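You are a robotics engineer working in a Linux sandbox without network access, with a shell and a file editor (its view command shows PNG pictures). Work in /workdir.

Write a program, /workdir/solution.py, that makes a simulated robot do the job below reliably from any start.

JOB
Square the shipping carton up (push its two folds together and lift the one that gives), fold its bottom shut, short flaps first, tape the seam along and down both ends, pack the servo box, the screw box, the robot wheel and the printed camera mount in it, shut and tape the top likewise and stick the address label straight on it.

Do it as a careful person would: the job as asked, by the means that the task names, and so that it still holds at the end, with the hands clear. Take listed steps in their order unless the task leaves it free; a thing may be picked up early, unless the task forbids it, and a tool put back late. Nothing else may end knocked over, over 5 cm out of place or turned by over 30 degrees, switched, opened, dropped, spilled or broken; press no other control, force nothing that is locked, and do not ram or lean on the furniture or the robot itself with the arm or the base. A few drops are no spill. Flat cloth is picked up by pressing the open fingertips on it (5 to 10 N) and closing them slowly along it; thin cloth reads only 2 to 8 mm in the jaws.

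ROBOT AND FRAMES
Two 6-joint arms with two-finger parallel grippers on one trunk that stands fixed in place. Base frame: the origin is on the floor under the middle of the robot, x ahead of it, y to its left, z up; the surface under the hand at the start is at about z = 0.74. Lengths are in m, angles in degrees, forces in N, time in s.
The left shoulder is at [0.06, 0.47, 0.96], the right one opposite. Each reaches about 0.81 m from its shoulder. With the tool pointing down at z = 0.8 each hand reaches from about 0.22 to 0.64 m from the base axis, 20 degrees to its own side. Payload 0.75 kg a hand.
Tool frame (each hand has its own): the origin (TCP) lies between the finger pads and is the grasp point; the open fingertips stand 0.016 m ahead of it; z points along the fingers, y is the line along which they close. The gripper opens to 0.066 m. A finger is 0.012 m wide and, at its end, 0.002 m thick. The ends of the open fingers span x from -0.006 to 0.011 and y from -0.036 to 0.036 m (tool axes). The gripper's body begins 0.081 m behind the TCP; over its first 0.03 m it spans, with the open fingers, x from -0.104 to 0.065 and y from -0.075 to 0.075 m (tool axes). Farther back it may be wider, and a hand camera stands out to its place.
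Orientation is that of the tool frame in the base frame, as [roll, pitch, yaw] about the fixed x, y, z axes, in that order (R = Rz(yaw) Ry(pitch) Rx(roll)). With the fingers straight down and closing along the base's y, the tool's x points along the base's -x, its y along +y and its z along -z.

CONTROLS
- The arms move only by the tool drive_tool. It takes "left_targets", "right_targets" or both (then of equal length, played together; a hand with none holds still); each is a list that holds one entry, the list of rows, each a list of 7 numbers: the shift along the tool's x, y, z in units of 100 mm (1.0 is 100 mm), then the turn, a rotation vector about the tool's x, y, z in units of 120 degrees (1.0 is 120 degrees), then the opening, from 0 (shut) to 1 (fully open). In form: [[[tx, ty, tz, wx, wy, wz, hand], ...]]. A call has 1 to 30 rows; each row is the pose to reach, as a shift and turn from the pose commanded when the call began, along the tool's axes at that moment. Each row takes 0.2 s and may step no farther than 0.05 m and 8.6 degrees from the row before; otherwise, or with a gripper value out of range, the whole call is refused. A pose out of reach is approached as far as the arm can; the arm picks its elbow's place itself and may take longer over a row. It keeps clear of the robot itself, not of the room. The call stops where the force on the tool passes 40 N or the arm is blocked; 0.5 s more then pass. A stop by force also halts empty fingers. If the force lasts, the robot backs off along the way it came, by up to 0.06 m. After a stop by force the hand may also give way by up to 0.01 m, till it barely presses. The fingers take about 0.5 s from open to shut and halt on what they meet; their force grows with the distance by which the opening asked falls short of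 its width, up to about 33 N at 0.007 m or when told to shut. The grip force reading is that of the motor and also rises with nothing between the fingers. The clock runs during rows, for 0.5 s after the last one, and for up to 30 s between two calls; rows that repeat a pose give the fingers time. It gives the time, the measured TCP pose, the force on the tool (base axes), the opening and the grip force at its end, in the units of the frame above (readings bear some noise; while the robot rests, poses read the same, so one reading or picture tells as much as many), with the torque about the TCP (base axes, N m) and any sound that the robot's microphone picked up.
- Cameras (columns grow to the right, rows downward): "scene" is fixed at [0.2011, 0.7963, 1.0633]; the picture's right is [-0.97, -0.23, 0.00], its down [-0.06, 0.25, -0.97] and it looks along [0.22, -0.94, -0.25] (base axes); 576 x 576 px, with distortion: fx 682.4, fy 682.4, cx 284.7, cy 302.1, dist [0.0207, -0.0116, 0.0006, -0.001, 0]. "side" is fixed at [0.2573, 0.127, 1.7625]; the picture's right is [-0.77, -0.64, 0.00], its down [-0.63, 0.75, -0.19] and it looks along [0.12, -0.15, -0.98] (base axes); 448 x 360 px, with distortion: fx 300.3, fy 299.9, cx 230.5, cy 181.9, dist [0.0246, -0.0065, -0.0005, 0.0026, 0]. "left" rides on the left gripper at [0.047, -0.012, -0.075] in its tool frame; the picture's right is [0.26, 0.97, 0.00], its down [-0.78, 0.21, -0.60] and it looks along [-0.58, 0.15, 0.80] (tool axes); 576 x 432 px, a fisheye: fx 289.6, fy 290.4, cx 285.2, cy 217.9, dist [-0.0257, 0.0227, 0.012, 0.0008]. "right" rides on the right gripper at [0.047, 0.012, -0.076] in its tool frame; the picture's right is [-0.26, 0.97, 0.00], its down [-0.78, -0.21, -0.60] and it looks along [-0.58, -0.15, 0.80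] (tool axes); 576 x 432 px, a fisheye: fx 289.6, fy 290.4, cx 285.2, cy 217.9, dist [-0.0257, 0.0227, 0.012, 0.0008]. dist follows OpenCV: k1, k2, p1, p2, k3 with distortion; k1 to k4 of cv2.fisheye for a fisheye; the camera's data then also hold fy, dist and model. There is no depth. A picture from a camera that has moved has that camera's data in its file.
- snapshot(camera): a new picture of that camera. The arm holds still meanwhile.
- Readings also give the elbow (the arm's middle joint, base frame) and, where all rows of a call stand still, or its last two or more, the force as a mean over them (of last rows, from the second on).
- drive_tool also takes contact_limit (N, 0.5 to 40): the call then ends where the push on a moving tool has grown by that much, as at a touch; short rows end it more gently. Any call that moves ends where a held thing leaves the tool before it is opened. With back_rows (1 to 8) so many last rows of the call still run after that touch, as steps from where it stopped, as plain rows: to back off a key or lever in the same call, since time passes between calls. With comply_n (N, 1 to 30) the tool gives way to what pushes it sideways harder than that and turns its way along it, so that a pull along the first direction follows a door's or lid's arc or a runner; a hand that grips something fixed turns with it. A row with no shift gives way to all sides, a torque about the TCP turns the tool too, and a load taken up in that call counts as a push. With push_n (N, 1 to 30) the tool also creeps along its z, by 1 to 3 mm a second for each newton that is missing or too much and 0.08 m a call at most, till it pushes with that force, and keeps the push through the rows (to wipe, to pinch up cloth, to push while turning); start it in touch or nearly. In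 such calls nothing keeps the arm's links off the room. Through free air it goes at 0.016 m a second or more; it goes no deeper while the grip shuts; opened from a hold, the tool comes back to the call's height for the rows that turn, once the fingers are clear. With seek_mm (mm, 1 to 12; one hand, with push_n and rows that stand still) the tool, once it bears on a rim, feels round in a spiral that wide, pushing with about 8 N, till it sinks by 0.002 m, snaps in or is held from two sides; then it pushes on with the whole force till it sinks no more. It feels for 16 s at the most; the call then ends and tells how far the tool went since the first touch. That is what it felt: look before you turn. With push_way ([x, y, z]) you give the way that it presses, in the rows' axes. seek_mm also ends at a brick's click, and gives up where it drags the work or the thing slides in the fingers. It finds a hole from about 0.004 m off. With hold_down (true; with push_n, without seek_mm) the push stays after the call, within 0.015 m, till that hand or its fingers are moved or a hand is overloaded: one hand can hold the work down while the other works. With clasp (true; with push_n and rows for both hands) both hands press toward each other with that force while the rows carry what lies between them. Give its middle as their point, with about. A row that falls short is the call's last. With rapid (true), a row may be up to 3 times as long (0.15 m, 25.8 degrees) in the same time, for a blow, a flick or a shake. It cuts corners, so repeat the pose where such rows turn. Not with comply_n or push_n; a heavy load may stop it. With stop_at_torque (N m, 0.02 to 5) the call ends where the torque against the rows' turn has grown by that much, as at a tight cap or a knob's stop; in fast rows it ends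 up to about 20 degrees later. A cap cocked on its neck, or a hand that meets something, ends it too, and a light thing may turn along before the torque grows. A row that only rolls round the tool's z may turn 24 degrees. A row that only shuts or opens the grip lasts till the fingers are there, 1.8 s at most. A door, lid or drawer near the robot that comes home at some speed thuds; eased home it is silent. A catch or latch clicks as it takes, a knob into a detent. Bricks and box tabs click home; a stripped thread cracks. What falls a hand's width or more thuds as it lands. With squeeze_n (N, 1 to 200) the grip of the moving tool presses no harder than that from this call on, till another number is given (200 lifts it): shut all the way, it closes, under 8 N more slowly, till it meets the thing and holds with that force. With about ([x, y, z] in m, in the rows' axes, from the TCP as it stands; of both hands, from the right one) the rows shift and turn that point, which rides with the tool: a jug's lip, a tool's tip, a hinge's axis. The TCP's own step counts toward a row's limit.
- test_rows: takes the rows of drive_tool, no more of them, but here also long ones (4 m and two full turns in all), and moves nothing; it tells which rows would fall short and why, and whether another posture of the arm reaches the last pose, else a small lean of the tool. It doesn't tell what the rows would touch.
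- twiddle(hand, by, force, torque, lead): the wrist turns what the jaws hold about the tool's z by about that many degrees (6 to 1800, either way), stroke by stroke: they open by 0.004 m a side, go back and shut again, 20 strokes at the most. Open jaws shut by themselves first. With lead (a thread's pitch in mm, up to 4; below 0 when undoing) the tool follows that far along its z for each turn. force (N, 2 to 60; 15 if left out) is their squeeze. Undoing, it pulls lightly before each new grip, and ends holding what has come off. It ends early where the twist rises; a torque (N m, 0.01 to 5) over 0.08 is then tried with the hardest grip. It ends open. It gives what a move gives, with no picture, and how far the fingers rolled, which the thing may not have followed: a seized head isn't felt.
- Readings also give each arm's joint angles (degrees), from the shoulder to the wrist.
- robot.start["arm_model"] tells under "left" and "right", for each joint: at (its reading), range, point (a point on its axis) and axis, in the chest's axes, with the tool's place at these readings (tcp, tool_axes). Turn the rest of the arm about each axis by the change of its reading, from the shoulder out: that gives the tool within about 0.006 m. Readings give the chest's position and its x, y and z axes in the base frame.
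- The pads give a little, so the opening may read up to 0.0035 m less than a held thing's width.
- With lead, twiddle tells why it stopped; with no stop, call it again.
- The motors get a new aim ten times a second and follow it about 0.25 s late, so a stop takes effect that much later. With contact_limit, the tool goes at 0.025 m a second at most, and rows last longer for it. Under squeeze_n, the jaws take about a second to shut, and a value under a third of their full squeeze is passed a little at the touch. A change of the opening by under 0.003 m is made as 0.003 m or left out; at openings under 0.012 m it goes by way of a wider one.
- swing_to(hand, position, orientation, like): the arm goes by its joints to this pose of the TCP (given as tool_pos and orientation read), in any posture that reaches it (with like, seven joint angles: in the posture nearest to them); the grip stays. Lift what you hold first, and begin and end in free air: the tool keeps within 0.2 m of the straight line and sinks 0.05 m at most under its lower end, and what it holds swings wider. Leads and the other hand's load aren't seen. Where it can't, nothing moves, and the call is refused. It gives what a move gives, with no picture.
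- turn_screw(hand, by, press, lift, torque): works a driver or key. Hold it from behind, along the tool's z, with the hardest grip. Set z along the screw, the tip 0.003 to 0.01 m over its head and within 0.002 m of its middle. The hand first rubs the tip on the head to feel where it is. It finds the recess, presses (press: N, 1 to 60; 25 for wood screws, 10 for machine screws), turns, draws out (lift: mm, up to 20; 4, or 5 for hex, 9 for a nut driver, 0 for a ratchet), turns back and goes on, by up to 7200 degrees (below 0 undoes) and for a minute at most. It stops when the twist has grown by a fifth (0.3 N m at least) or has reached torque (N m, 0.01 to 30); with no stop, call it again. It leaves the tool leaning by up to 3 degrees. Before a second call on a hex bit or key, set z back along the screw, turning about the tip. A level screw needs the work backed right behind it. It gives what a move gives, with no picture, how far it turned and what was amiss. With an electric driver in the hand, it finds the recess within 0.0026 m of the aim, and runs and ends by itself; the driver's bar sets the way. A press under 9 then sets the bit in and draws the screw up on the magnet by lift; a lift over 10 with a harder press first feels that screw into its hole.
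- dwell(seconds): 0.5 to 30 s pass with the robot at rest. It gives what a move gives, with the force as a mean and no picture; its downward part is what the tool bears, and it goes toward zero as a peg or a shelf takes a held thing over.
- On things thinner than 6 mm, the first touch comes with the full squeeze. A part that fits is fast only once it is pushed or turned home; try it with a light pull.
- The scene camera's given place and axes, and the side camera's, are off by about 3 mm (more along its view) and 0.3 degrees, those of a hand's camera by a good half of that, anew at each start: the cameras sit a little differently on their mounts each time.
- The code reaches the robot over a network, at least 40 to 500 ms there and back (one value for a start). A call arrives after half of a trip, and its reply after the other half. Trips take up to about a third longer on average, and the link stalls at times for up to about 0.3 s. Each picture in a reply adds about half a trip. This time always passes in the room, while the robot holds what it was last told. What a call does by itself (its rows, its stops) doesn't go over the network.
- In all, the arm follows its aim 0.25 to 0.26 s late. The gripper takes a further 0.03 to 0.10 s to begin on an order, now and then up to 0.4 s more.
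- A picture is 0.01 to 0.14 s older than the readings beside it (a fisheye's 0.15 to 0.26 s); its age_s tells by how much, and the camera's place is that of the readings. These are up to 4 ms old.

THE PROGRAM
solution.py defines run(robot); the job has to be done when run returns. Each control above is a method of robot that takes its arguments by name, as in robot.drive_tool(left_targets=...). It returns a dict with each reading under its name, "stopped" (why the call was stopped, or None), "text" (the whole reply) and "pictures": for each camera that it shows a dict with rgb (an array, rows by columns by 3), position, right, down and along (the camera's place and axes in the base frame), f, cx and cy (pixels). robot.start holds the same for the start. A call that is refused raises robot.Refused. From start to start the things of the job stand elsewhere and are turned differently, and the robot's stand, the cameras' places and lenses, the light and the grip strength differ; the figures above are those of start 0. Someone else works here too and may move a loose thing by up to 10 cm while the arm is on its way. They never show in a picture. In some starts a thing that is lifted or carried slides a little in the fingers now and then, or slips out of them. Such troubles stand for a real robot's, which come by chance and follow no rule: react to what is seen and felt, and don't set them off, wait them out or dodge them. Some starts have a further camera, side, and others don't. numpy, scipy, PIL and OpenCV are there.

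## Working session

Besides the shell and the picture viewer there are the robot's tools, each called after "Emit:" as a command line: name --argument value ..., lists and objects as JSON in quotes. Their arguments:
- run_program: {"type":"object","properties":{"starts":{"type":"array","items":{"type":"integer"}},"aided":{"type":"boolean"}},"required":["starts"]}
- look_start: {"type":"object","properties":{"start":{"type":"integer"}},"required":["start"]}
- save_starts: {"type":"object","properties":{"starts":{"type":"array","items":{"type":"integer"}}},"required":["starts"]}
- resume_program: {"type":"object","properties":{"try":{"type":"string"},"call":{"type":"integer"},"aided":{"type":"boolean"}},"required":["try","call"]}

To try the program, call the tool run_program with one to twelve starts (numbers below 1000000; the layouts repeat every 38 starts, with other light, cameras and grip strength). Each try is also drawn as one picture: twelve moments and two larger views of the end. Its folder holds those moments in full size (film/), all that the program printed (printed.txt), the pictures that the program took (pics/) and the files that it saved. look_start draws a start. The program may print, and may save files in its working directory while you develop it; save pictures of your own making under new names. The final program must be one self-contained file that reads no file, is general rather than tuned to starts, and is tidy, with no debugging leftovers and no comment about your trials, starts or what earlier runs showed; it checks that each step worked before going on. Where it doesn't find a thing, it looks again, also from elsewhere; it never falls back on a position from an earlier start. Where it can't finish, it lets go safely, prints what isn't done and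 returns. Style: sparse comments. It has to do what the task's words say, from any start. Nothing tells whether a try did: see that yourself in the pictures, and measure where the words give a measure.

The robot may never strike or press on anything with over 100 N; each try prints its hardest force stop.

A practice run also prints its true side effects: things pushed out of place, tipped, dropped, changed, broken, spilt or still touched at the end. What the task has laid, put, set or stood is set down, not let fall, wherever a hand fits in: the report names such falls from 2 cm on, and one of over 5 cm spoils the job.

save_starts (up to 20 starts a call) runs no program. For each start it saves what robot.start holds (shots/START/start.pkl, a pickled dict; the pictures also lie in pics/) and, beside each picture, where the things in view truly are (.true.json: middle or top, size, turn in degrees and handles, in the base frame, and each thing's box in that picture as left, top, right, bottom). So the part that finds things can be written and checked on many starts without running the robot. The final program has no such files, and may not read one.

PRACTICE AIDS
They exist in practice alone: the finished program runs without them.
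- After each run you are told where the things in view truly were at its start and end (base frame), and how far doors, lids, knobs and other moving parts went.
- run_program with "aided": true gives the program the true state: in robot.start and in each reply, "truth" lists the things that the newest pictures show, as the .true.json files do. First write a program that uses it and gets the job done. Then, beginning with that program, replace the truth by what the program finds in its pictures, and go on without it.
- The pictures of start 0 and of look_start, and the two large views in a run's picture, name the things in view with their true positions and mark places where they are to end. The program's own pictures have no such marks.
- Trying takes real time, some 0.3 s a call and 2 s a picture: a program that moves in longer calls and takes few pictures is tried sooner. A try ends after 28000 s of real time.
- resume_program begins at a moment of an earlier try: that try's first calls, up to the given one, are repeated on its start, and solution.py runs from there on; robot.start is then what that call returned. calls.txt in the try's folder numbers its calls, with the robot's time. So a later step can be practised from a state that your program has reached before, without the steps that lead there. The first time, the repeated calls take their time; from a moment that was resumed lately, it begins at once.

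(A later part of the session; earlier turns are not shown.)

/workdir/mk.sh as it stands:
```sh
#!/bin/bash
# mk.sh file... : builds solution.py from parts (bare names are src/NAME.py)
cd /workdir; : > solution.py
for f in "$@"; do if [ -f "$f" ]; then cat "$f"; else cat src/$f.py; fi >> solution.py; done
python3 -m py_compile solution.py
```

```bash
cd /workdir && ls && cat b.sh && wc -l src/*.py 2>/dev/null
```

```text
__pycache__
armfit.py
b.sh
calib.py
calib2.py
calib3.py
calib4.py
chk.py
col.py
dims.py
exp
faults.pkl
lay.py
lay2.py
layouts.pkl
mk.sh
old
pics
runs
sag.py
sag2.py
shots
solution.py
src
start0
stiff.py
t1.py
t2.py
t3.py
t4.py
t5.py
t6.py
tab.py
tools.py
v
#!/bin/bash
# b.sh exp/x.py : dev build
cd /workdir; ./mk.sh kin cam bot see shapes scene room plan $(ls src/job*.py) dbg main_dev "$@"
  220 src/bot.py
  105 src/cam.py
   84 src/dbg.py
  121 src/job1.py
  165 src/job2.py
   85 src/job3.py
   82 src/job4.py
   96 src/job5.py
  165 src/kin.py
   70 src/main_dev.py
   63 src/plan.py
   35 src/room.py
   93 src/scene.py
  155 src/see.py
   73 src/shapes.py
 1612 total
```

```bash
cd /workdir && cat src/bot.py src/kin.py
```

```text
# -------------------------------------------------------------------- arms

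YIELD = vec(0.65, 0.121, 0.095, 0.35, 0.3, 1.0)
DRAG, DRAG_PER_TORQUE = vec(0.13, 0.17, 0.46, 0.17, 0.2, 0.25), vec(0, 0.07, 0, 0.3, 0, 0)
FAULTS = np.r_[1.2, 0.3, 0.3, 3.0, 2.0, 3.0, [0.002] * 3, [0.003] * 3, [0.005] * 3]
OPEN, TIP = 0.066, 0.016
FREE = np.zeros(3)


def between(a, b, t):
    return (a[0] + (b[0] - a[0]) * t, a[1] @ spun(rotvec(a[1].T @ b[1]) * t), *(u + (v - u) * t for u, v in zip(a[2:], b[2:])))


class Arm:
    """One arm in true coordinates: it allows for its joints' offsets, sag and friction."""

    def __init__(self, side, reply):
        self.side, self.name = side, 'left' if side == LEFT else 'right'
        self.faults, self.way = 0 * FAULTS, np.zeros(6)
        self.white = self.fingers = None
        self.nose, self.weight = FREE, 0
        self.read(reply)
        self.opening = self.gap
        self.rest()

    def read(self, reply):
        R = Rot.from_euler('xyz', reply[self.name + '_orientation'], degrees=True).as_matrix()
        self.reading = vec(*reply[self.name + '_tool_pos']), R
        rough = np.delete(vec(*reply[self.name + '_joint angles']), 2)
        fine = follow(self.side, rough, *self.reading)
        self.angles = fine if fine is not None and np.abs(fine - rough).max() < 0.3 else rough
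        self.gap, self.force = reply[self.name + '_finger_gap'], vec(*reply[self.name + '_ft_force'])

    def rest(self):
        self.sent, self.goal, self.aim = self.reading, self.pose, self.q
        self.trim, self.push = np.zeros(6), FREE

    def recalibrate(self, faults):
        self.aim, self.faults = self.aim + (faults - self.faults)[:6], faults
        self.goal = self.posed(self.aim)

    def posed(self, q):
        p, R = forward(self.side, q)
        return p + self.faults[12:], R

    @property
    def q(self):
        return self.angles + self.faults[:6]

    @property
    def pose(self):
        return self.posed(self.q)

    @property
    def short(self):
        return self.goal[0] - self.pose[0]

    def command(self, p, R, push):
        """What to send so that the tool comes to a pose and pushes there with a force."""
        q = follow(self.side, self.aim, p - self.faults[12:], R)
        if q is None or margin(q) < -2:
            raise Failed('the %s hand cannot reach %s' % (self.name, np.round(p, 2)))
        self.way = np.clip(self.way + (q - self.aim) / 0.15, -1, 1)
        self.trim = self.trim * math.exp(-norm(q - self.aim) / 150)
        self.aim, self.goal, self.push = q, (p, R), push
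        load = torques(self.side, q, [(push, self.nose), (self.weight * Z, self.nose / 2)])
        q = q - self.faults[:6] + YIELD * load + self.way * (DRAG + DRAG_PER_TORQUE * np.abs(load)) + self.trim
        q[2] = max(q[2], 13)
        return forward(self.side, q)

    def correct(self, gain=1.0, most=6.0):
        error = self.aim - self.q
        error[np.abs(error) < 0.1] = 0
        self.way = np.where(error * self.way < 0, np.sign(error), self.way)
        self.trim = np.clip(self.trim + gain * error, -most, most)

    def ease(self, poses):
        return posture(self.side, [(pose[0] - self.faults[12:], pose[1]) for pose in poses])[1]


class Robot:
    def __init__(self, robot):
        self.api = robot
        self.left, self.right = self.arms = Arm(LEFT, robot.start), Arm(RIGHT, robot.start)
        self.heard, self.stopped = '', None

    def take(self, reply):
        for arm in self.arms:
            arm.read(reply)
        self.heard += ' '.join(line for line in reply['text'].split('\n') if line.startswith('heard')) + ' '
        return reply

    def move(self, ways, step=0.04, spin=7.0, insist=0, **options):
        """Takes each arm through its waypoints (place, axes, opening, push); None keeps a value. False if stopped."""
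        now = {arm: (*arm.goal, arm.opening, arm.push) for arm in ways}
        rows = []
        for k in range(max(map(len, ways.values()))):
            then = {}
            for arm, way in ways.items():
                point = (tuple(way[min(k, len(way) - 1)]) + (None,) * 4)[:4]
                then[arm] = tuple(old if new is None else new for old, new in zip(now[arm], point))
            n = math.ceil(max(max(norm(then[arm][0] - now[arm][0]) / step, angle_between(then[arm][1], now[arm][1]) / spin,
                                  norm(then[arm][3] - now[arm][3]) / 4, 0.5) for arm in ways) - 1e-6)
            rows += [{arm: between(now[arm], then[arm], (i + 1) / n) for arm in ways} for i in range(n)]
            now = then
        self.heard = ''
        for _ in range(insist + 1):
            kept = {arm: dict(vars(arm)) for arm in ways}
            try:
                orders = [{arm: (*arm.command(p, R, push), gap) for arm, (p, R, gap, push) in row.items()} for row in rows]
            except Failed:
                for arm in ways:
                    vars(arm).update(kept[arm])
                raise
            rows = rows[self.play(orders, **options):]
            if not rows:
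                return True
        return False

    def play(self, orders, **options):
        """Sends the orders in steps that the controls accept; gives how many of them were carried out."""
        last = {arm: (*arm.sent, arm.opening) for arm in self.arms}
        steps = []
        for k, order in enumerate(orders):
            order = {**last, **order}
            n = math.ceil(max(max(norm(order[arm][0] - last[arm][0]) / 0.0495, angle_between(order[arm][1], last[arm][1]) / 8.5, 1)
                              for arm in last))
            steps += [(k, {arm: between(last[arm], order[arm], (i + 1) / n) for arm in last}) for i in range(n)]
            last = order
        size = math.ceil(len(steps) / math.ceil(len(steps) / 30))
        for i in range(0, len(steps), size):
            part, targets = steps[i:i + size], {}
            for arm in last:
                p0, R0 = arm.sent
                targets[arm.name + '_targets'] = [[
                    [*map(float, R0.T @ (p - p0) * 10), *map(float, np.degrees(rotvec(R0.T @ R)) / 120), float(np.clip(gap / OPEN, 0, 1))]
                    for p, R, gap in (row[arm] for _, row in part)]]
            reply = self.take(self.api.drive_tool(**targets, **options))
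            self.stopped = reply['stopped']
            row = re.search(r'stopped in row (\d+)', reply['text'])
            k, reached = part[min(int(row[1]), len(part)) - 1 if row else -1]
            for arm in last:
                *arm.sent, arm.opening = reached[arm]
                if self.stopped:
                    arm.rest()
                elif arm.name + ' hand out of reach' in reply['text']:
                    arm.sent = arm.reading
            if self.stopped:
                return k
        return len(orders)

    def settle(self, *arms, within=0.002, tries=2):
        for _ in range(tries):
            off = [arm for arm in arms if norm(arm.short) > within]
            if off:
                for arm in off:
                    arm.correct()
                self.move({arm: [()] for arm in off})

    def grip(self, arm, opening, **options):
        return self.move({arm: [(None, None, opening)] * 2}, **options)

    def wait(self, seconds):
        self.take(self.api.dwell(seconds=seconds))

    def swing(self, arm, q):
        arm.aim, arm.trim = q, np.zeros(6)
        p, R = arm.command(*arm.posed(q), FREE)
        reply = self.take(self.api.swing_to(hand=arm.name, position=p.tolist(), like=np.insert(q, 2, 0).tolist(),
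                                            orientation=Rot.from_matrix(R).as_euler('xyz', degrees=True).tolist()))
        arm.sent = p, R
        if reply['stopped']:
            arm.rest()

    def travel(self, paths, height, opening=None):
        """Brings each arm, by way of a safe height, to the start of its path in the posture that suits the path."""
        ways = {}
        for arm, path in paths.items():
            q, least = posture(arm.side, [(pose[0] - arm.faults[12:], pose[1]) for pose in path])
            if q is None or least < -5:
                raise Failed('the %s hand cannot reach %s' % (arm.name, np.round(path[0][0], 2)))
            p, R = path[0][:2]
            start, end = (highest(arm, *pose, height) for pose in (arm.goal, (p, R)))
            q0, q1 = follow(arm.side, arm.aim, start, arm.goal[1]), follow(arm.side, q, end, R)
            way = [(start, arm.goal[1])]
            n = math.ceil(max(norm(end - start) / 0.04, np.abs(q1 - q0).max() / 7, 1))
            way += [(start + (end - start) * t, forward(arm.side, q0 + (q1 - q0) * t)[1], opening) for t in np.linspace(0, 1, n + 1)[1:]]
            if not joins(arm, way, q1):
                way = [(start, arm.goal[1])] + [(*arm.posed(q0 + (q1 - q0) * t), opening) for t in np.linspace(0, 1, n + 1)[1:]]
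                if not joins(arm, way, q1) or min(w[0][2] for w in way) < min(start[2], end[2]) - 0.02:
                    self.move({arm: way[:1]})
                    self.swing(arm, q1)
                    way = []
            ways[arm] = way + [(p, R, opening)]
        longest = max(map(len, ways.values()))
        return self.move({arm: way[:-1] + way[-2:-1] * (longest - len(way)) + way[-1:] for arm, way in ways.items()}, step=0.045, spin=8)

    def look(self, arm):
        shot = Shot(self.api.snapshot(camera=arm.name)['pictures'][arm.name], arm.white, arm)
        shot.fingers = arm.fingers if arm.gap > 0.06 else None
        return shot


def highest(arm, p, R, height):
    """The point over p, up to a height, that the arm still reaches."""
    for z in np.arange(height, p[2], -0.02):
        if arm.ease([(vec(p[0], p[1], z), R)]) > 0:
            return vec(p[0], p[1], z)
    return p


def joins(arm, way, end):
    q = arm.aim
    for pose in way:
        q = follow(arm.side, q, pose[0] - arm.faults[12:], pose[1])
        if q is None or margin(q) < 2 or abs(q[4]) < 8:
            return False
    return np.abs(q - end).max() < 20
import math
import re

import cv2
import numpy as np
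from scipy.spatial.transform import Rotation as Rot

X, Y, Z = np.eye(3)
LEFT, RIGHT = 1, -1
TABLE = 0.74


class Failed(Exception):
    pass


# ---------------------------------------------------------------- geometry

def vec(*a):
    return np.array(a, float)


def norm(v):
    return float(np.linalg.norm(v))


def unit(v):
    return np.asarray(v, float) / norm(v)


def flat(v):
    return vec(v[0], v[1], 0)


def sin(deg):
    return math.sin(math.radians(deg))


def cos(deg):
    return math.cos(math.radians(deg))


def spun(rotvec):
    return cv2.Rodrigues(np.asarray(rotvec, float))[0]


def turn(axis, deg):
    return spun(unit(axis) * math.radians(deg))


def heading(deg):
    return vec(cos(deg), sin(deg), 0)


def bearing(v):
    return math.degrees(math.atan2(v[1], v[0]))


def slant(way, dip):
    return unit(way) * cos(dip) - Z * sin(dip)


def wrap(deg, period=360):
    return (deg + period / 2) % period - period / 2


def rotvec(R):
    return Rot.from_matrix(R).as_rotvec()


def angle_between(Ra, Rb):
    return math.degrees(math.acos(np.clip((np.trace(Ra.T @ Rb) - 1) / 2, -1, 1)))


def frame(z, x=None, y=None):
    z = unit(z)
    if x is not None:
        x = unit(x - z * (z @ x))
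        return np.column_stack([x, np.cross(z, x), z])
    y = unit(y - z * (z @ y))
    return np.column_stack([np.cross(y, z), y, z])


def pointing(azimuth, dip, roll=0):
    """Tool axes with the jaws level and the camera underneath, then rolled."""
    return frame(slant(heading(azimuth), dip), y=heading(azimuth + 90)) @ turn(Z, roll)


# -------------------------------------------------------------- kinematics

UPPER, FORE, HAND, CRANK = 0.30594, 0.3, 0.2, math.atan2(0.06, 0.3)
Q_LOW, Q_HIGH = vec(-175, -104, 14, -175, -105, -175), vec(175, 70, 163, 175, 126, 175)
MIRROR = {LEFT: np.diag([1.0, -1.0, 1.0]), RIGHT: np.eye(3)}
FLANGE = turn(Y, 90)


def shoulder(side):
    return vec(0.06, 0.47 * side, 0.96)


def links(side, q):
    """Shoulder, elbow, wrist and TCP, and the tool's axes."""
    a, M = np.radians(q), MIRROR[side]
    R = spun(Z * a[0])
    elbow = R @ spun(Y * (a[1] + CRANK)) @ Z * UPPER
    R = R @ spun(Y * (a[1] + a[2] - math.pi / 2))
    wrist = elbow + R[:, 0] * FORE
    R = R @ spun(X * a[3]) @ spun(Y * a[4]) @ spun(X * a[5]) @ FLANGE
    return np.array([0 * Z, elbow, wrist, wrist + R[:, 2] * HAND]) @ M + shoulder(side), M @ R @ M


def forward(side, q):
    points, R = links(side, q)
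    return points[3], R


def inverse(side, p, R):
    """Both wrist postures for a pose, not checked against the limits."""
    M = MIRROR[side]
    R = M @ R @ M
    w = M @ (p - shoulder(side)) - R[:, 2] * HAND
    d = norm(w)
    if not 0.05 < d < UPPER + FORE - 1e-4:
        return []
    bend = math.acos((d * d - UPPER ** 2 - FORE ** 2) / (2 * UPPER * FORE))
    lean = math.atan2(norm(w[:2]), w[2]) - math.atan2(FORE * math.sin(bend), UPPER + FORE * math.cos(bend))
    q = [math.atan2(w[1], w[0]), lean - CRANK, bend + CRANK]
    W = (spun(Z * q[0]) @ spun(Y * (q[1] + q[2] - math.pi / 2))).T @ R @ FLANGE.T
    b = math.acos(np.clip(W[0, 0], -1, 1))
    a, c = math.atan2(W[1, 0], -W[2, 0]), math.atan2(W[0, 1], W[0, 2])
    return [wrap(np.degrees(q + [a, b, c])), wrap(np.degrees(q + [a + math.pi, -b, c + math.pi]))]


def margin(q):
    return np.minimum(q - Q_LOW, Q_HIGH - q).min()


def follow(side, q, p, R):
    """The posture for a pose that continues from q, or None."""
    return min((q + wrap(s - q) for s in inverse(side, p, R)), key=lambda s: np.abs(s - q).sum(), default=None)


def posture(side, poses):
    """The joint angles from which a path is followed best, and the least margin on it."""
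    best = None, -np.inf
    for first in inverse(side, *poses[0][:2]):
        q, least = first, np.inf
        for pose in poses:
            q = follow(side, q, *pose[:2])
            if q is None:
                return None, -np.inf
            wrist = pose[0] - HAND * pose[1][:, 2]
            least = min(least, margin(q), abs(q[4]) - 5, 600 * max(wrist[2] - 0.915, wrist[0] - 0.21))
        best = max(best, (first, least), key=lambda b: b[1])
    return best


def torques(side, q, forces):
    """Joint torques that carry the arm and give forces at points of the tool."""
    def work(q):
        points, R = links(side, q)
        return 6.9 * points[1, 2] + 8.8 * points[2, 2] + sum(
            force @ (points[3] + R @ point) for force, point in [(7.8 * Z, vec(-0.015, 0, -0.115))] + forces)
    now = work(q)
    return np.array([work(q + step) - now for step in np.eye(6) * 0.01]) / math.radians(0.01)
```

```bash
cd /workdir && cat src/plan.py src/room.py src/shapes.py src/job3.py src/job4.py
```

```text
# ----------------------------------------------------------------- planning

def grasps(name):
    """Turn against the item, dip and width of each grip on two opposite sides."""
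    colour, size = ITEMS[name]
    turns = range(0, 360, 30) if colour == 'orange' else (90, 270) if colour == 'yellow' else (0, 180, 90, 270)
    return [(k, dip, size[0] if k % 180 else size[1]) for k in turns for dip in (90, 78, 66, 54, 42, 102, 114)
            if size[0] < 0.06 or k % 180 == 0]


def holding(place, grasp, floor=TABLE):
    return vec(place[0], place[1], floor + 0.021), pointing(place[2] + grasp[0], grasp[1])


def hover(pose, by=0.1):
    return pose[0] + by * unit(Z - pose[1][:, 2]), pose[1]


def moved(pose, by):
    return (pose[0] + by, *pose[1:])


def edge_on(tip, azimuth, dip, across=None):
    """Shut fingers with the flat of their tip ahead, the camera towards the robot."""
    return by_tip(tip, frame(slant(heading(azimuth), dip), x=heading(wrap(azimuth + 90, 180) + 180 if across is None else across)))


def near_fold(place, skew, dip=55, raised=0.0):
    """The left hand at the fold that stays down; raised turns that fold up about the front wall's other end."""
    tip = vec(place[0], place[1], TABLE + 0.001) + heading(place[2]) * (LONG / 2 - 0.003 - LONG * cos(raised)) + Z * LONG * sin(raised)
    return edge_on(tip, place[2] + skew, 55 + (dip - 55) * raised / 50)


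def far_fold(place, square):
    """The right hand at the fold that rises."""
    tip = vec(place[0], place[1], TABLE + 0.001) + heading(place[2]) * (LONG / 2 + 0.004 + WIDE * cos(square))
    return edge_on(tip + Z * (WIDE - 0.01) * sin(square), place[2] + 180, 80)


def stand_path(start, end, depth, along, dip):
    """The left hand on the upper flap while the tube turns from its front wall onto the end that is depth from its middle."""
    path = []
    for t in np.linspace(0, 1, 10):
        x, y, yaw = start[:3] + (end - start[:3]) * t
        u, tip = heading(yaw), 90 * t
        centre = vec(x, y, TABLE + 0.0785 * cos(tip) + depth * sin(tip))
        path.append((centre + turn(u, 90 - tip) @ (along * u + 0.0769 * heading(yaw + 90) + 0.115 * Z),
                     turn(u, min(90 - tip, 72)) @ pointing(yaw, dip)))
    return path


def standing_up(arm, start, end, depth):
    return max((stand_path(start, end, depth, *grip) for grip in ((-0.04, 50), (-0.055, 50), (-0.055, 42), (-0.055, 57), (-0.06, 35))),
               key=lambda path: min(arm.ease(path), 14))


def pressing(side, places, spot, dip):
    """Shut fingers that press on one spot of the flat carton at each of its places."""
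    tips = [vec(place[0], place[1], TABLE + 0.009) + turn(Z, place[2]) @ spot for place in places]
    azimuth = bearing(tips[0] + tips[-1] - 2 * shoulder(side))
    return [edge_on(tip, azimuth, dip, azimuth - 90 * side) for tip in tips]


# ---------------------------------------------------------------- clearance

def solid(x, y, yaw, size, ahead=0.0, aside=0.0):
    """A cuboid that stands on the table: its centre, axes and half size."""
    axes = turn(Z, yaw)
    return vec(x, y, TABLE) + axes @ vec(ahead, aside, size[2] / 2), axes, vec(*size) / 2


def clearance(points, solids):
    return min((np.linalg.norm(np.maximum(np.abs((points - centre) @ axes) - half, 0), axis=1).min()
                for centre, axes, half in solids), default=1.0)


def hand_points(poses, opening):
    fingers = [(x, s * (opening / 2 + out), z) for s in (1, -1) for x in (-0.006, 0.008)
               for out, z in ((0.002, TIP), (0.008, -0.01), (0.016, -0.035), (0.026, -0.06))]
    rail = [(x, y, z) for x in (-0.03, 0.022) for y in (-0.075, -0.04, 0, 0.04, 0.075) for z in (-0.081, -0.105)]
    bracket = [(x, y, z) for y in (-0.021, 0.021) for x, z in ((-0.065, -0.085), (-0.104, -0.098), (-0.104, -0.135))]
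    own = np.array(fingers + rail + bracket)
    return np.concatenate([pose[0] + own @ pose[1].T for pose in poses])


def footprint(x, y, yaw, length, width, ahead=0.0):
    u, w = np.meshgrid(np.linspace(-0.5, 0.5, 13) * length + ahead, np.linspace(-0.5, 0.5, 9) * width)
    return vec(x, y, TABLE + 0.005) + np.outer(u, heading(yaw)) + np.outer(w, heading(yaw + 90))


def flat_print(place):
    return footprint(*place, 0.366, 0.252, WIDE / 2)


def by_tip(tip, R):
    return tip - TIP * R[:, 2], R


# -------------------------------------------------------------- the things

LONG, WIDE, TALL, FLAP, CARD = 0.21, 0.15, 0.101, 0.0755, 0.0035
ITEMS = {'servo box': ('blue', vec(0.068, 0.046, 0.028)), 'screw box': ('green', vec(0.056, 0.040, 0.032)),
         'robot wheel': ('orange', vec(0.053, 0.053, 0.022)), 'camera mount': ('yellow', vec(0.048, 0.036, 0.035))}
LABEL, LABEL_Z = vec(0.114, 0.076), 0.815
GUN_Z = TABLE + 0.029
ON_FLAPS, ON_BOTTOM = 0.126, 0.054
GUN_GRIP, ROLLER = vec(-0.085, -0.018, 0), vec(0.141, -0.05, 0)


def carton(origin, axes, square=90.0, near=(0, 0, 0, 0), far=(0, 0, 0, 0)):
    """Walls, then the flaps at +z (near) and at -z (far), each in the order -y, +x, +y, -x; z runs through the tube."""
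    slope = heading(square)
    corner = -(LONG * X + WIDE * slope) / 2
    walls, flaps = [], {1: [], -1: []}
    for i, (way, length) in enumerate(((X, LONG), (slope, WIDE), (-X, LONG), (-slope, WIDE))):
        out = vec(way[1], -way[0], 0)
        high = TALL / 2 - 0.004 * (i % 2)
        lap = CARD * sin(square)
        walls.append([corner + CARD * out - lap * way - high * Z, (length + 2 * lap) * way, 2 * high * Z])
        for end, angles in ((1, near), (-1, far)):
            c, s = cos(angles[i]), sin(angles[i])
            flaps[end].append([corner + CARD * 0.75 * (out * c + end * Z * s) + 0.002 * way + end * high * Z,
                               (length - 0.004) * way, FLAP * (end * Z * c - out * s)])
        corner = corner + length * way
    faces = np.array(walls + flaps[1] + flaps[-1]) @ axes.T
    faces[:, 0] += origin
    return faces


def lying(x, y, yaw, square=2.0, far=0):
    """The tube on its front wall, whose middle is at x, y."""
    u = heading(yaw)
    centre = vec(x, y, TABLE + CARD) + WIDE / 2 * (u * cos(square) + Z * sin(square))
    return 'card', carton(centre, np.column_stack([u, Z, np.cross(u, Z)]), square, far=[far] * 4)


def standing(depth, x, y, yaw, square, *flaps):
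    """The tube on end, with its middle at a depth over the table."""
    return 'card', carton(vec(x, y, TABLE + depth), turn(Z, yaw), square, flaps, [90 * (depth < ON_FLAPS)] * 4)


def item(name, x, y, yaw):
    colour, size = ITEMS[name]
    axes = turn(Z, yaw)
    if colour != 'yellow':
        return colour, block(vec(x, y, TABLE + size[2] / 2), axes, size)
    u, w = axes.T[:2] * size[:2, None]
    corner = vec(x, y, TABLE + 0.002) - (u + w) / 2
    return colour, np.array([[corner, u, w]] + [[corner + k * u + 0.2 * w, 0.6 * w, 0.03 * Z] for k in (0, 1)])


def label(x, y, yaw, z=LABEL_Z):
    u, w = turn(Z, yaw).T[:2] * LABEL[:, None]
    return 'pale', np.array([[vec(x, y, z) - (u + w) / 2, u, w]])


def handle(x, y, yaw):
    axes = turn(Z, yaw)
    return 'red', block(vec(x, y, GUN_Z) + axes @ vec(-0.0915, -0.018, 0), axes, (0.123, 0.02, 0.033))


HANGING = np.column_stack([Z, Y, -X])
ROLLER_IN_HAND = HANGING @ (ROLLER - GUN_GRIP)


def in_hand(along, across, swing, play):
    """The gun's origin and axes in those of the tool."""
    axes = turn(Y, swing) @ turn(X, play) @ HANGING
    return -axes @ (GUN_GRIP + vec(along, 0, across)), axes


class Job(Bench):
    def see_tube(self, guess, squares, far=0):
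        """Place and squareness of the carton on its front wall."""
        for wide in (1.2, 1.45):
            shots = self.watch(vec(guess[0], guess[1], TABLE + 0.06), wide=wide)
            fit = best_fit(shots, lambda *x: lying(*x, far), [np.r_[guess[:3], square] for square in squares], np.r_[PLACE, 15])
            if fit.share > 0.55:
                return fit.x
        raise Failed('the carton is not to be seen')

    def bend(self, place, squeeze):
        """Pushes the two folds together, lifts the right one and bends the walls past square, so that they stay."""
        def push(square, force):
            self.bot.move({left: [(*low, None, force * brace)], right: [(*far_fold(place, square), None, -force * u)]}, step=0.012, insist=2)

        left, right, u = self.left, self.right, heading(place[2])
        lean = self.opening(place[:3], 0.3) or (0, 45)
        out = unit(flat(vec(*place[:2], 0) - shoulder(LEFT)))
        brace = u - 0.6 * out * (out @ u)
        low, rising = near_fold(place, *lean), [near_fold(place, *lean, raised) for raised in (5, 10, 18, 26, 34, 42, 50)]
        starts = {left: moved(low, -0.014 * u), right: moved(far_fold(place, place[3]), 0.014 * u)}
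        self.bot.travel({left: [moved(starts[left], 0.02 * Z), low] + rising,
                         right: [moved(starts[right], 0.02 * Z), far_fold(place, 45), far_fold(place, 86)]}, self.height, 0)
        self.bot.settle(left, right)
        self.bot.move({arm: [pose] for arm, pose in starts.items()}, step=0.01)
        for force in np.arange(0, squeeze if place[3] < 10 else 9, 3.5):
            push(place[3], force)
        for square in (4, 7, 10, 14, 19, 25, 32, 40, 50, 62, 74, 86):
            if square > place[3]:
                push(square, np.interp(square, (15, 45, 86), (squeeze, 10, 8)))
            span = norm(right.pose[0] + TIP * right.pose[1][:, 2] - left.pose[0] - TIP * left.pose[1][:, 2])
            if square == 40 and place[3] < 10 and span > 0.358:
                for square in (25, 12, 2):
                    push(square, 6)
                break
        else:
            self.bot.move({left: [(*moved(pose, 0.003 * u), None, 8 * brace) for pose in rising]}, step=0.012, insist=2)
            self.bot.wait(6)
            self.bot.move({left: [(*pose, None, 2 * brace) for pose in rising[::-1] + [moved(low, 0.004 * Z)]]}, step=0.015, insist=2)
        self.bot.move({arm: [(None, None, None, FREE), moved(arm.goal, way + 0.02 * Z), moved(arm.goal, way + 0.08 * Z)]
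                       for arm, way in ((left, -0.03 * u), (right, 0.05 * u * (square > 40) + 0.005 * u))}, step=0.015, insist=2)

    def square_up(self):
        self.tube = np.r_[self.flat, 0]
        for squeeze in (18, 22, 25, 22, 25):
            if self.tube[3] < 10:
                self.flat, self.height = self.tube[:3], 0.9
                self.lay_out()
                self.tube = np.r_[self.flat, 0]
            self.height = 0.96
            self.bend(self.tube, squeeze)
            self.tube = self.see_tube(self.tube, (85, 2, 40))
            if self.tube[3] > 76:
                return
        raise Failed('the carton does not stay square')

    def see_box(self, *guesses):
        """Place, squareness and flaps of the standing carton."""
        for wide in (1.15, 1.4):
            shots = self.watch(vec(*guesses[0][:2], TABLE + self.depth + 0.04), wide=wide)
            fit = best_fit(shots, lambda *x: standing(self.depth, *x), guesses, np.r_[PLACE, 5, [20] * 4])
            if fit.share > 0.55:
                self.box = fit.x
                return
        raise Failed('the carton is not to be seen')

    def stand(self, depth):
        """Takes the lying carton by its upper flap and stands it with that end up."""
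        arm, u = self.left, heading(self.tube[2])
        path = standing_up(arm, self.tube + np.r_[(WIDE * cos(self.tube[3]) * u)[:2], 0, 0], self.site, depth)
        before = moved(path[0], -0.042 * heading(self.tube[2] + 90))
        self.rest(self.right)
        self.bot.travel({arm: [moved(before, 0.03 * Z), before] + path}, 1.0, 0.045)
        self.bot.move({arm: [before]})
        self.bot.settle(arm)
        self.bot.move({arm: [path[0]]}, step=0.02)
        self.bot.grip(arm, 0, squeeze_n=200)
        self.bot.move({arm: [moved(pose, 0.002 * Z) for pose in path[1:]] + path[-1:]}, step=0.02, insist=1)
        self.bot.settle(arm, within=0.005, tries=1)
        self.bot.grip(arm, 0.045)
        self.bot.move({arm: [hover(path[-1], 0.06)]}, step=0.03)
        self.depth, self.height = depth, TABLE + depth + 0.18
        self.see_box(np.r_[self.site, 90, 0, 0, 0, 0])

    def rim(self):
        """The middle of the carton's upper end, the way along its seam and the way across."""
        x, y, yaw = self.box[:3]
        return vec(x, y, TABLE + self.depth + TALL / 2), heading(yaw), heading(yaw + 90)

    def fold_short(self):
        """Both hands push the short flaps in against each other."""
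        def at(arm, inward, height, force=0.0):
            way = u * arm.side
            return (*by_tip(top - (LONG / 2 - inward) * way + height * Z, pointing(bearing(way), 50)), 0.033,
                    force * unit(height * way - inward * Z))

        top, u, w = self.rim()
        arc = ((-0.045, 0.055), (0, 0.05, 1), (0.025, 0.043, 3), (0.043, 0.022, 4), (0.047, 0, 4), (0.043, -0.02, 4), (0.04, -0.03, 4))
        paths = {arm: [at(arm, *point) for point in arc] for arm in self.arms}
        self.bot.travel({arm: [at(arm, -0.05, 0.1)] + path for arm, path in paths.items()}, self.height, 0.033)
        self.bot.move({arm: path[:1] for arm, path in paths.items()})
        self.bot.settle(*self.arms, within=0.003, tries=1)
        self.bot.move(paths, step=0.012, insist=1)
        self.bot.wait(3)
        self.bot.move({arm: [at(arm, 0.03, 0.03), at(arm, -0.02, 0.11)] for arm in self.arms}, step=0.025, insist=1)

    def crease(self, end, gap):
        """Pinches a short flap against its wall, so that it stays level."""
        def at(opening, height=-0.024):
            return (*by_tip(top + end * u * (0.108 - min(opening, 0.03) / 2) + height * Z, pointing(self.box[2] + 90, 90)), opening)

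        arm, (top, u, w) = self.right, self.rim()
        self.bot.travel({arm: [at(OPEN, 0.1), at(OPEN)]}, self.height, OPEN)
        self.bot.move({arm: [at(OPEN, 0.035)]})
        self.bot.settle(arm, within=0.003, tries=1)
        self.bot.move({arm: [(*at(OPEN), -3 * Z)]}, step=0.015)
        self.bot.move({arm: [at(opening) for opening in (0.045, 0.045, 0.03, 0.03, 0.02, 0.02, gap, gap)]}, insist=4)
        self.bot.wait(3)
        self.bot.move({arm: [(*at(0.03), FREE), at(OPEN), at(OPEN), at(OPEN, 0.03), at(OPEN, 0.1)]}, step=0.03, insist=4)

    def fold_long(self):
        """The left hand folds the near flap and the right hand the far one, each with its inner finger."""
        def at(arm, inward, height, force=0.0):
            way = w * arm.side
            return (*by_tip(top - (0.113 - inward) * way + (height + 0.004) * Z, pointing(bearing(u * arm.side), 50 - 5 * arm.side)),
                    OPEN, force * unit(height * way - inward * Z))

        top, u, w = self.rim()
        arc = ((5, 0.052, 0.15), (18, 0.052, 0.22), (30, 0.05, 0.33), (42, 0.048, 0.42), (55, 0.045, 0.44), (68, 0.042, 0.38),
               (82, 0.04, 0.4), (92, 0.04, 0.5))
        paths = {arm: [at(arm, r * sin(a), r * cos(a), torque / r) for a, r, torque in arc] for arm in self.arms}
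        out = {arm: min(-0.02, -0.015 + 0.055 * sin(flap)) for arm, flap in zip(self.arms, self.box[4::2])}
        self.bot.travel({arm: [at(arm, out[arm], 0.11)] + path for arm, path in paths.items()}, self.height, OPEN)
        self.bot.move({arm: [at(arm, out[arm], 0.05)] for arm in self.arms}, step=0.03)
        self.bot.settle(*self.arms, within=0.003, tries=1)
        for k in range(len(arc)):
            self.bot.move({arm: path[k:k + 1] for arm, path in paths.items()}, step=0.015, insist=1)
            for arm in self.arms:
                arm.correct(0.5)
        self.bot.wait(6)
        self.bot.move({arm: [at(arm, 0.04, 0.03), at(arm, 0.025, 0.06), at(arm, 0, 0.11)] for arm in self.arms}, step=0.02, insist=1)

    def fold(self):
        """Folds the upper end shut, short flaps first."""
        for gap in (0.012, 0.012, 0.009, 0.009):
            if min(self.box[5::2]) > 84:
                break
            if min(self.box[5::2]) < 55:
                self.fold_short()
                self.box[5::2] = 76
            self.see_box(self.box)
            self.rest(self.left)
            for end, flap in zip((1, -1), self.box[5::2]):
                if 55 < flap < 86:
                    self.crease(end, gap)
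            self.box[5::2] = 89
            self.see_box(self.box)
        else:
            raise Failed('the short flaps do not stay down')
        for _ in range(3):
            self.fold_long()
            self.see_box(np.r_[self.box[:4], 53, 89, 53, 89], self.box)
            if min(self.box[4::2]) > 38:
                return
        raise Failed('the long flaps do not stay folded')
```

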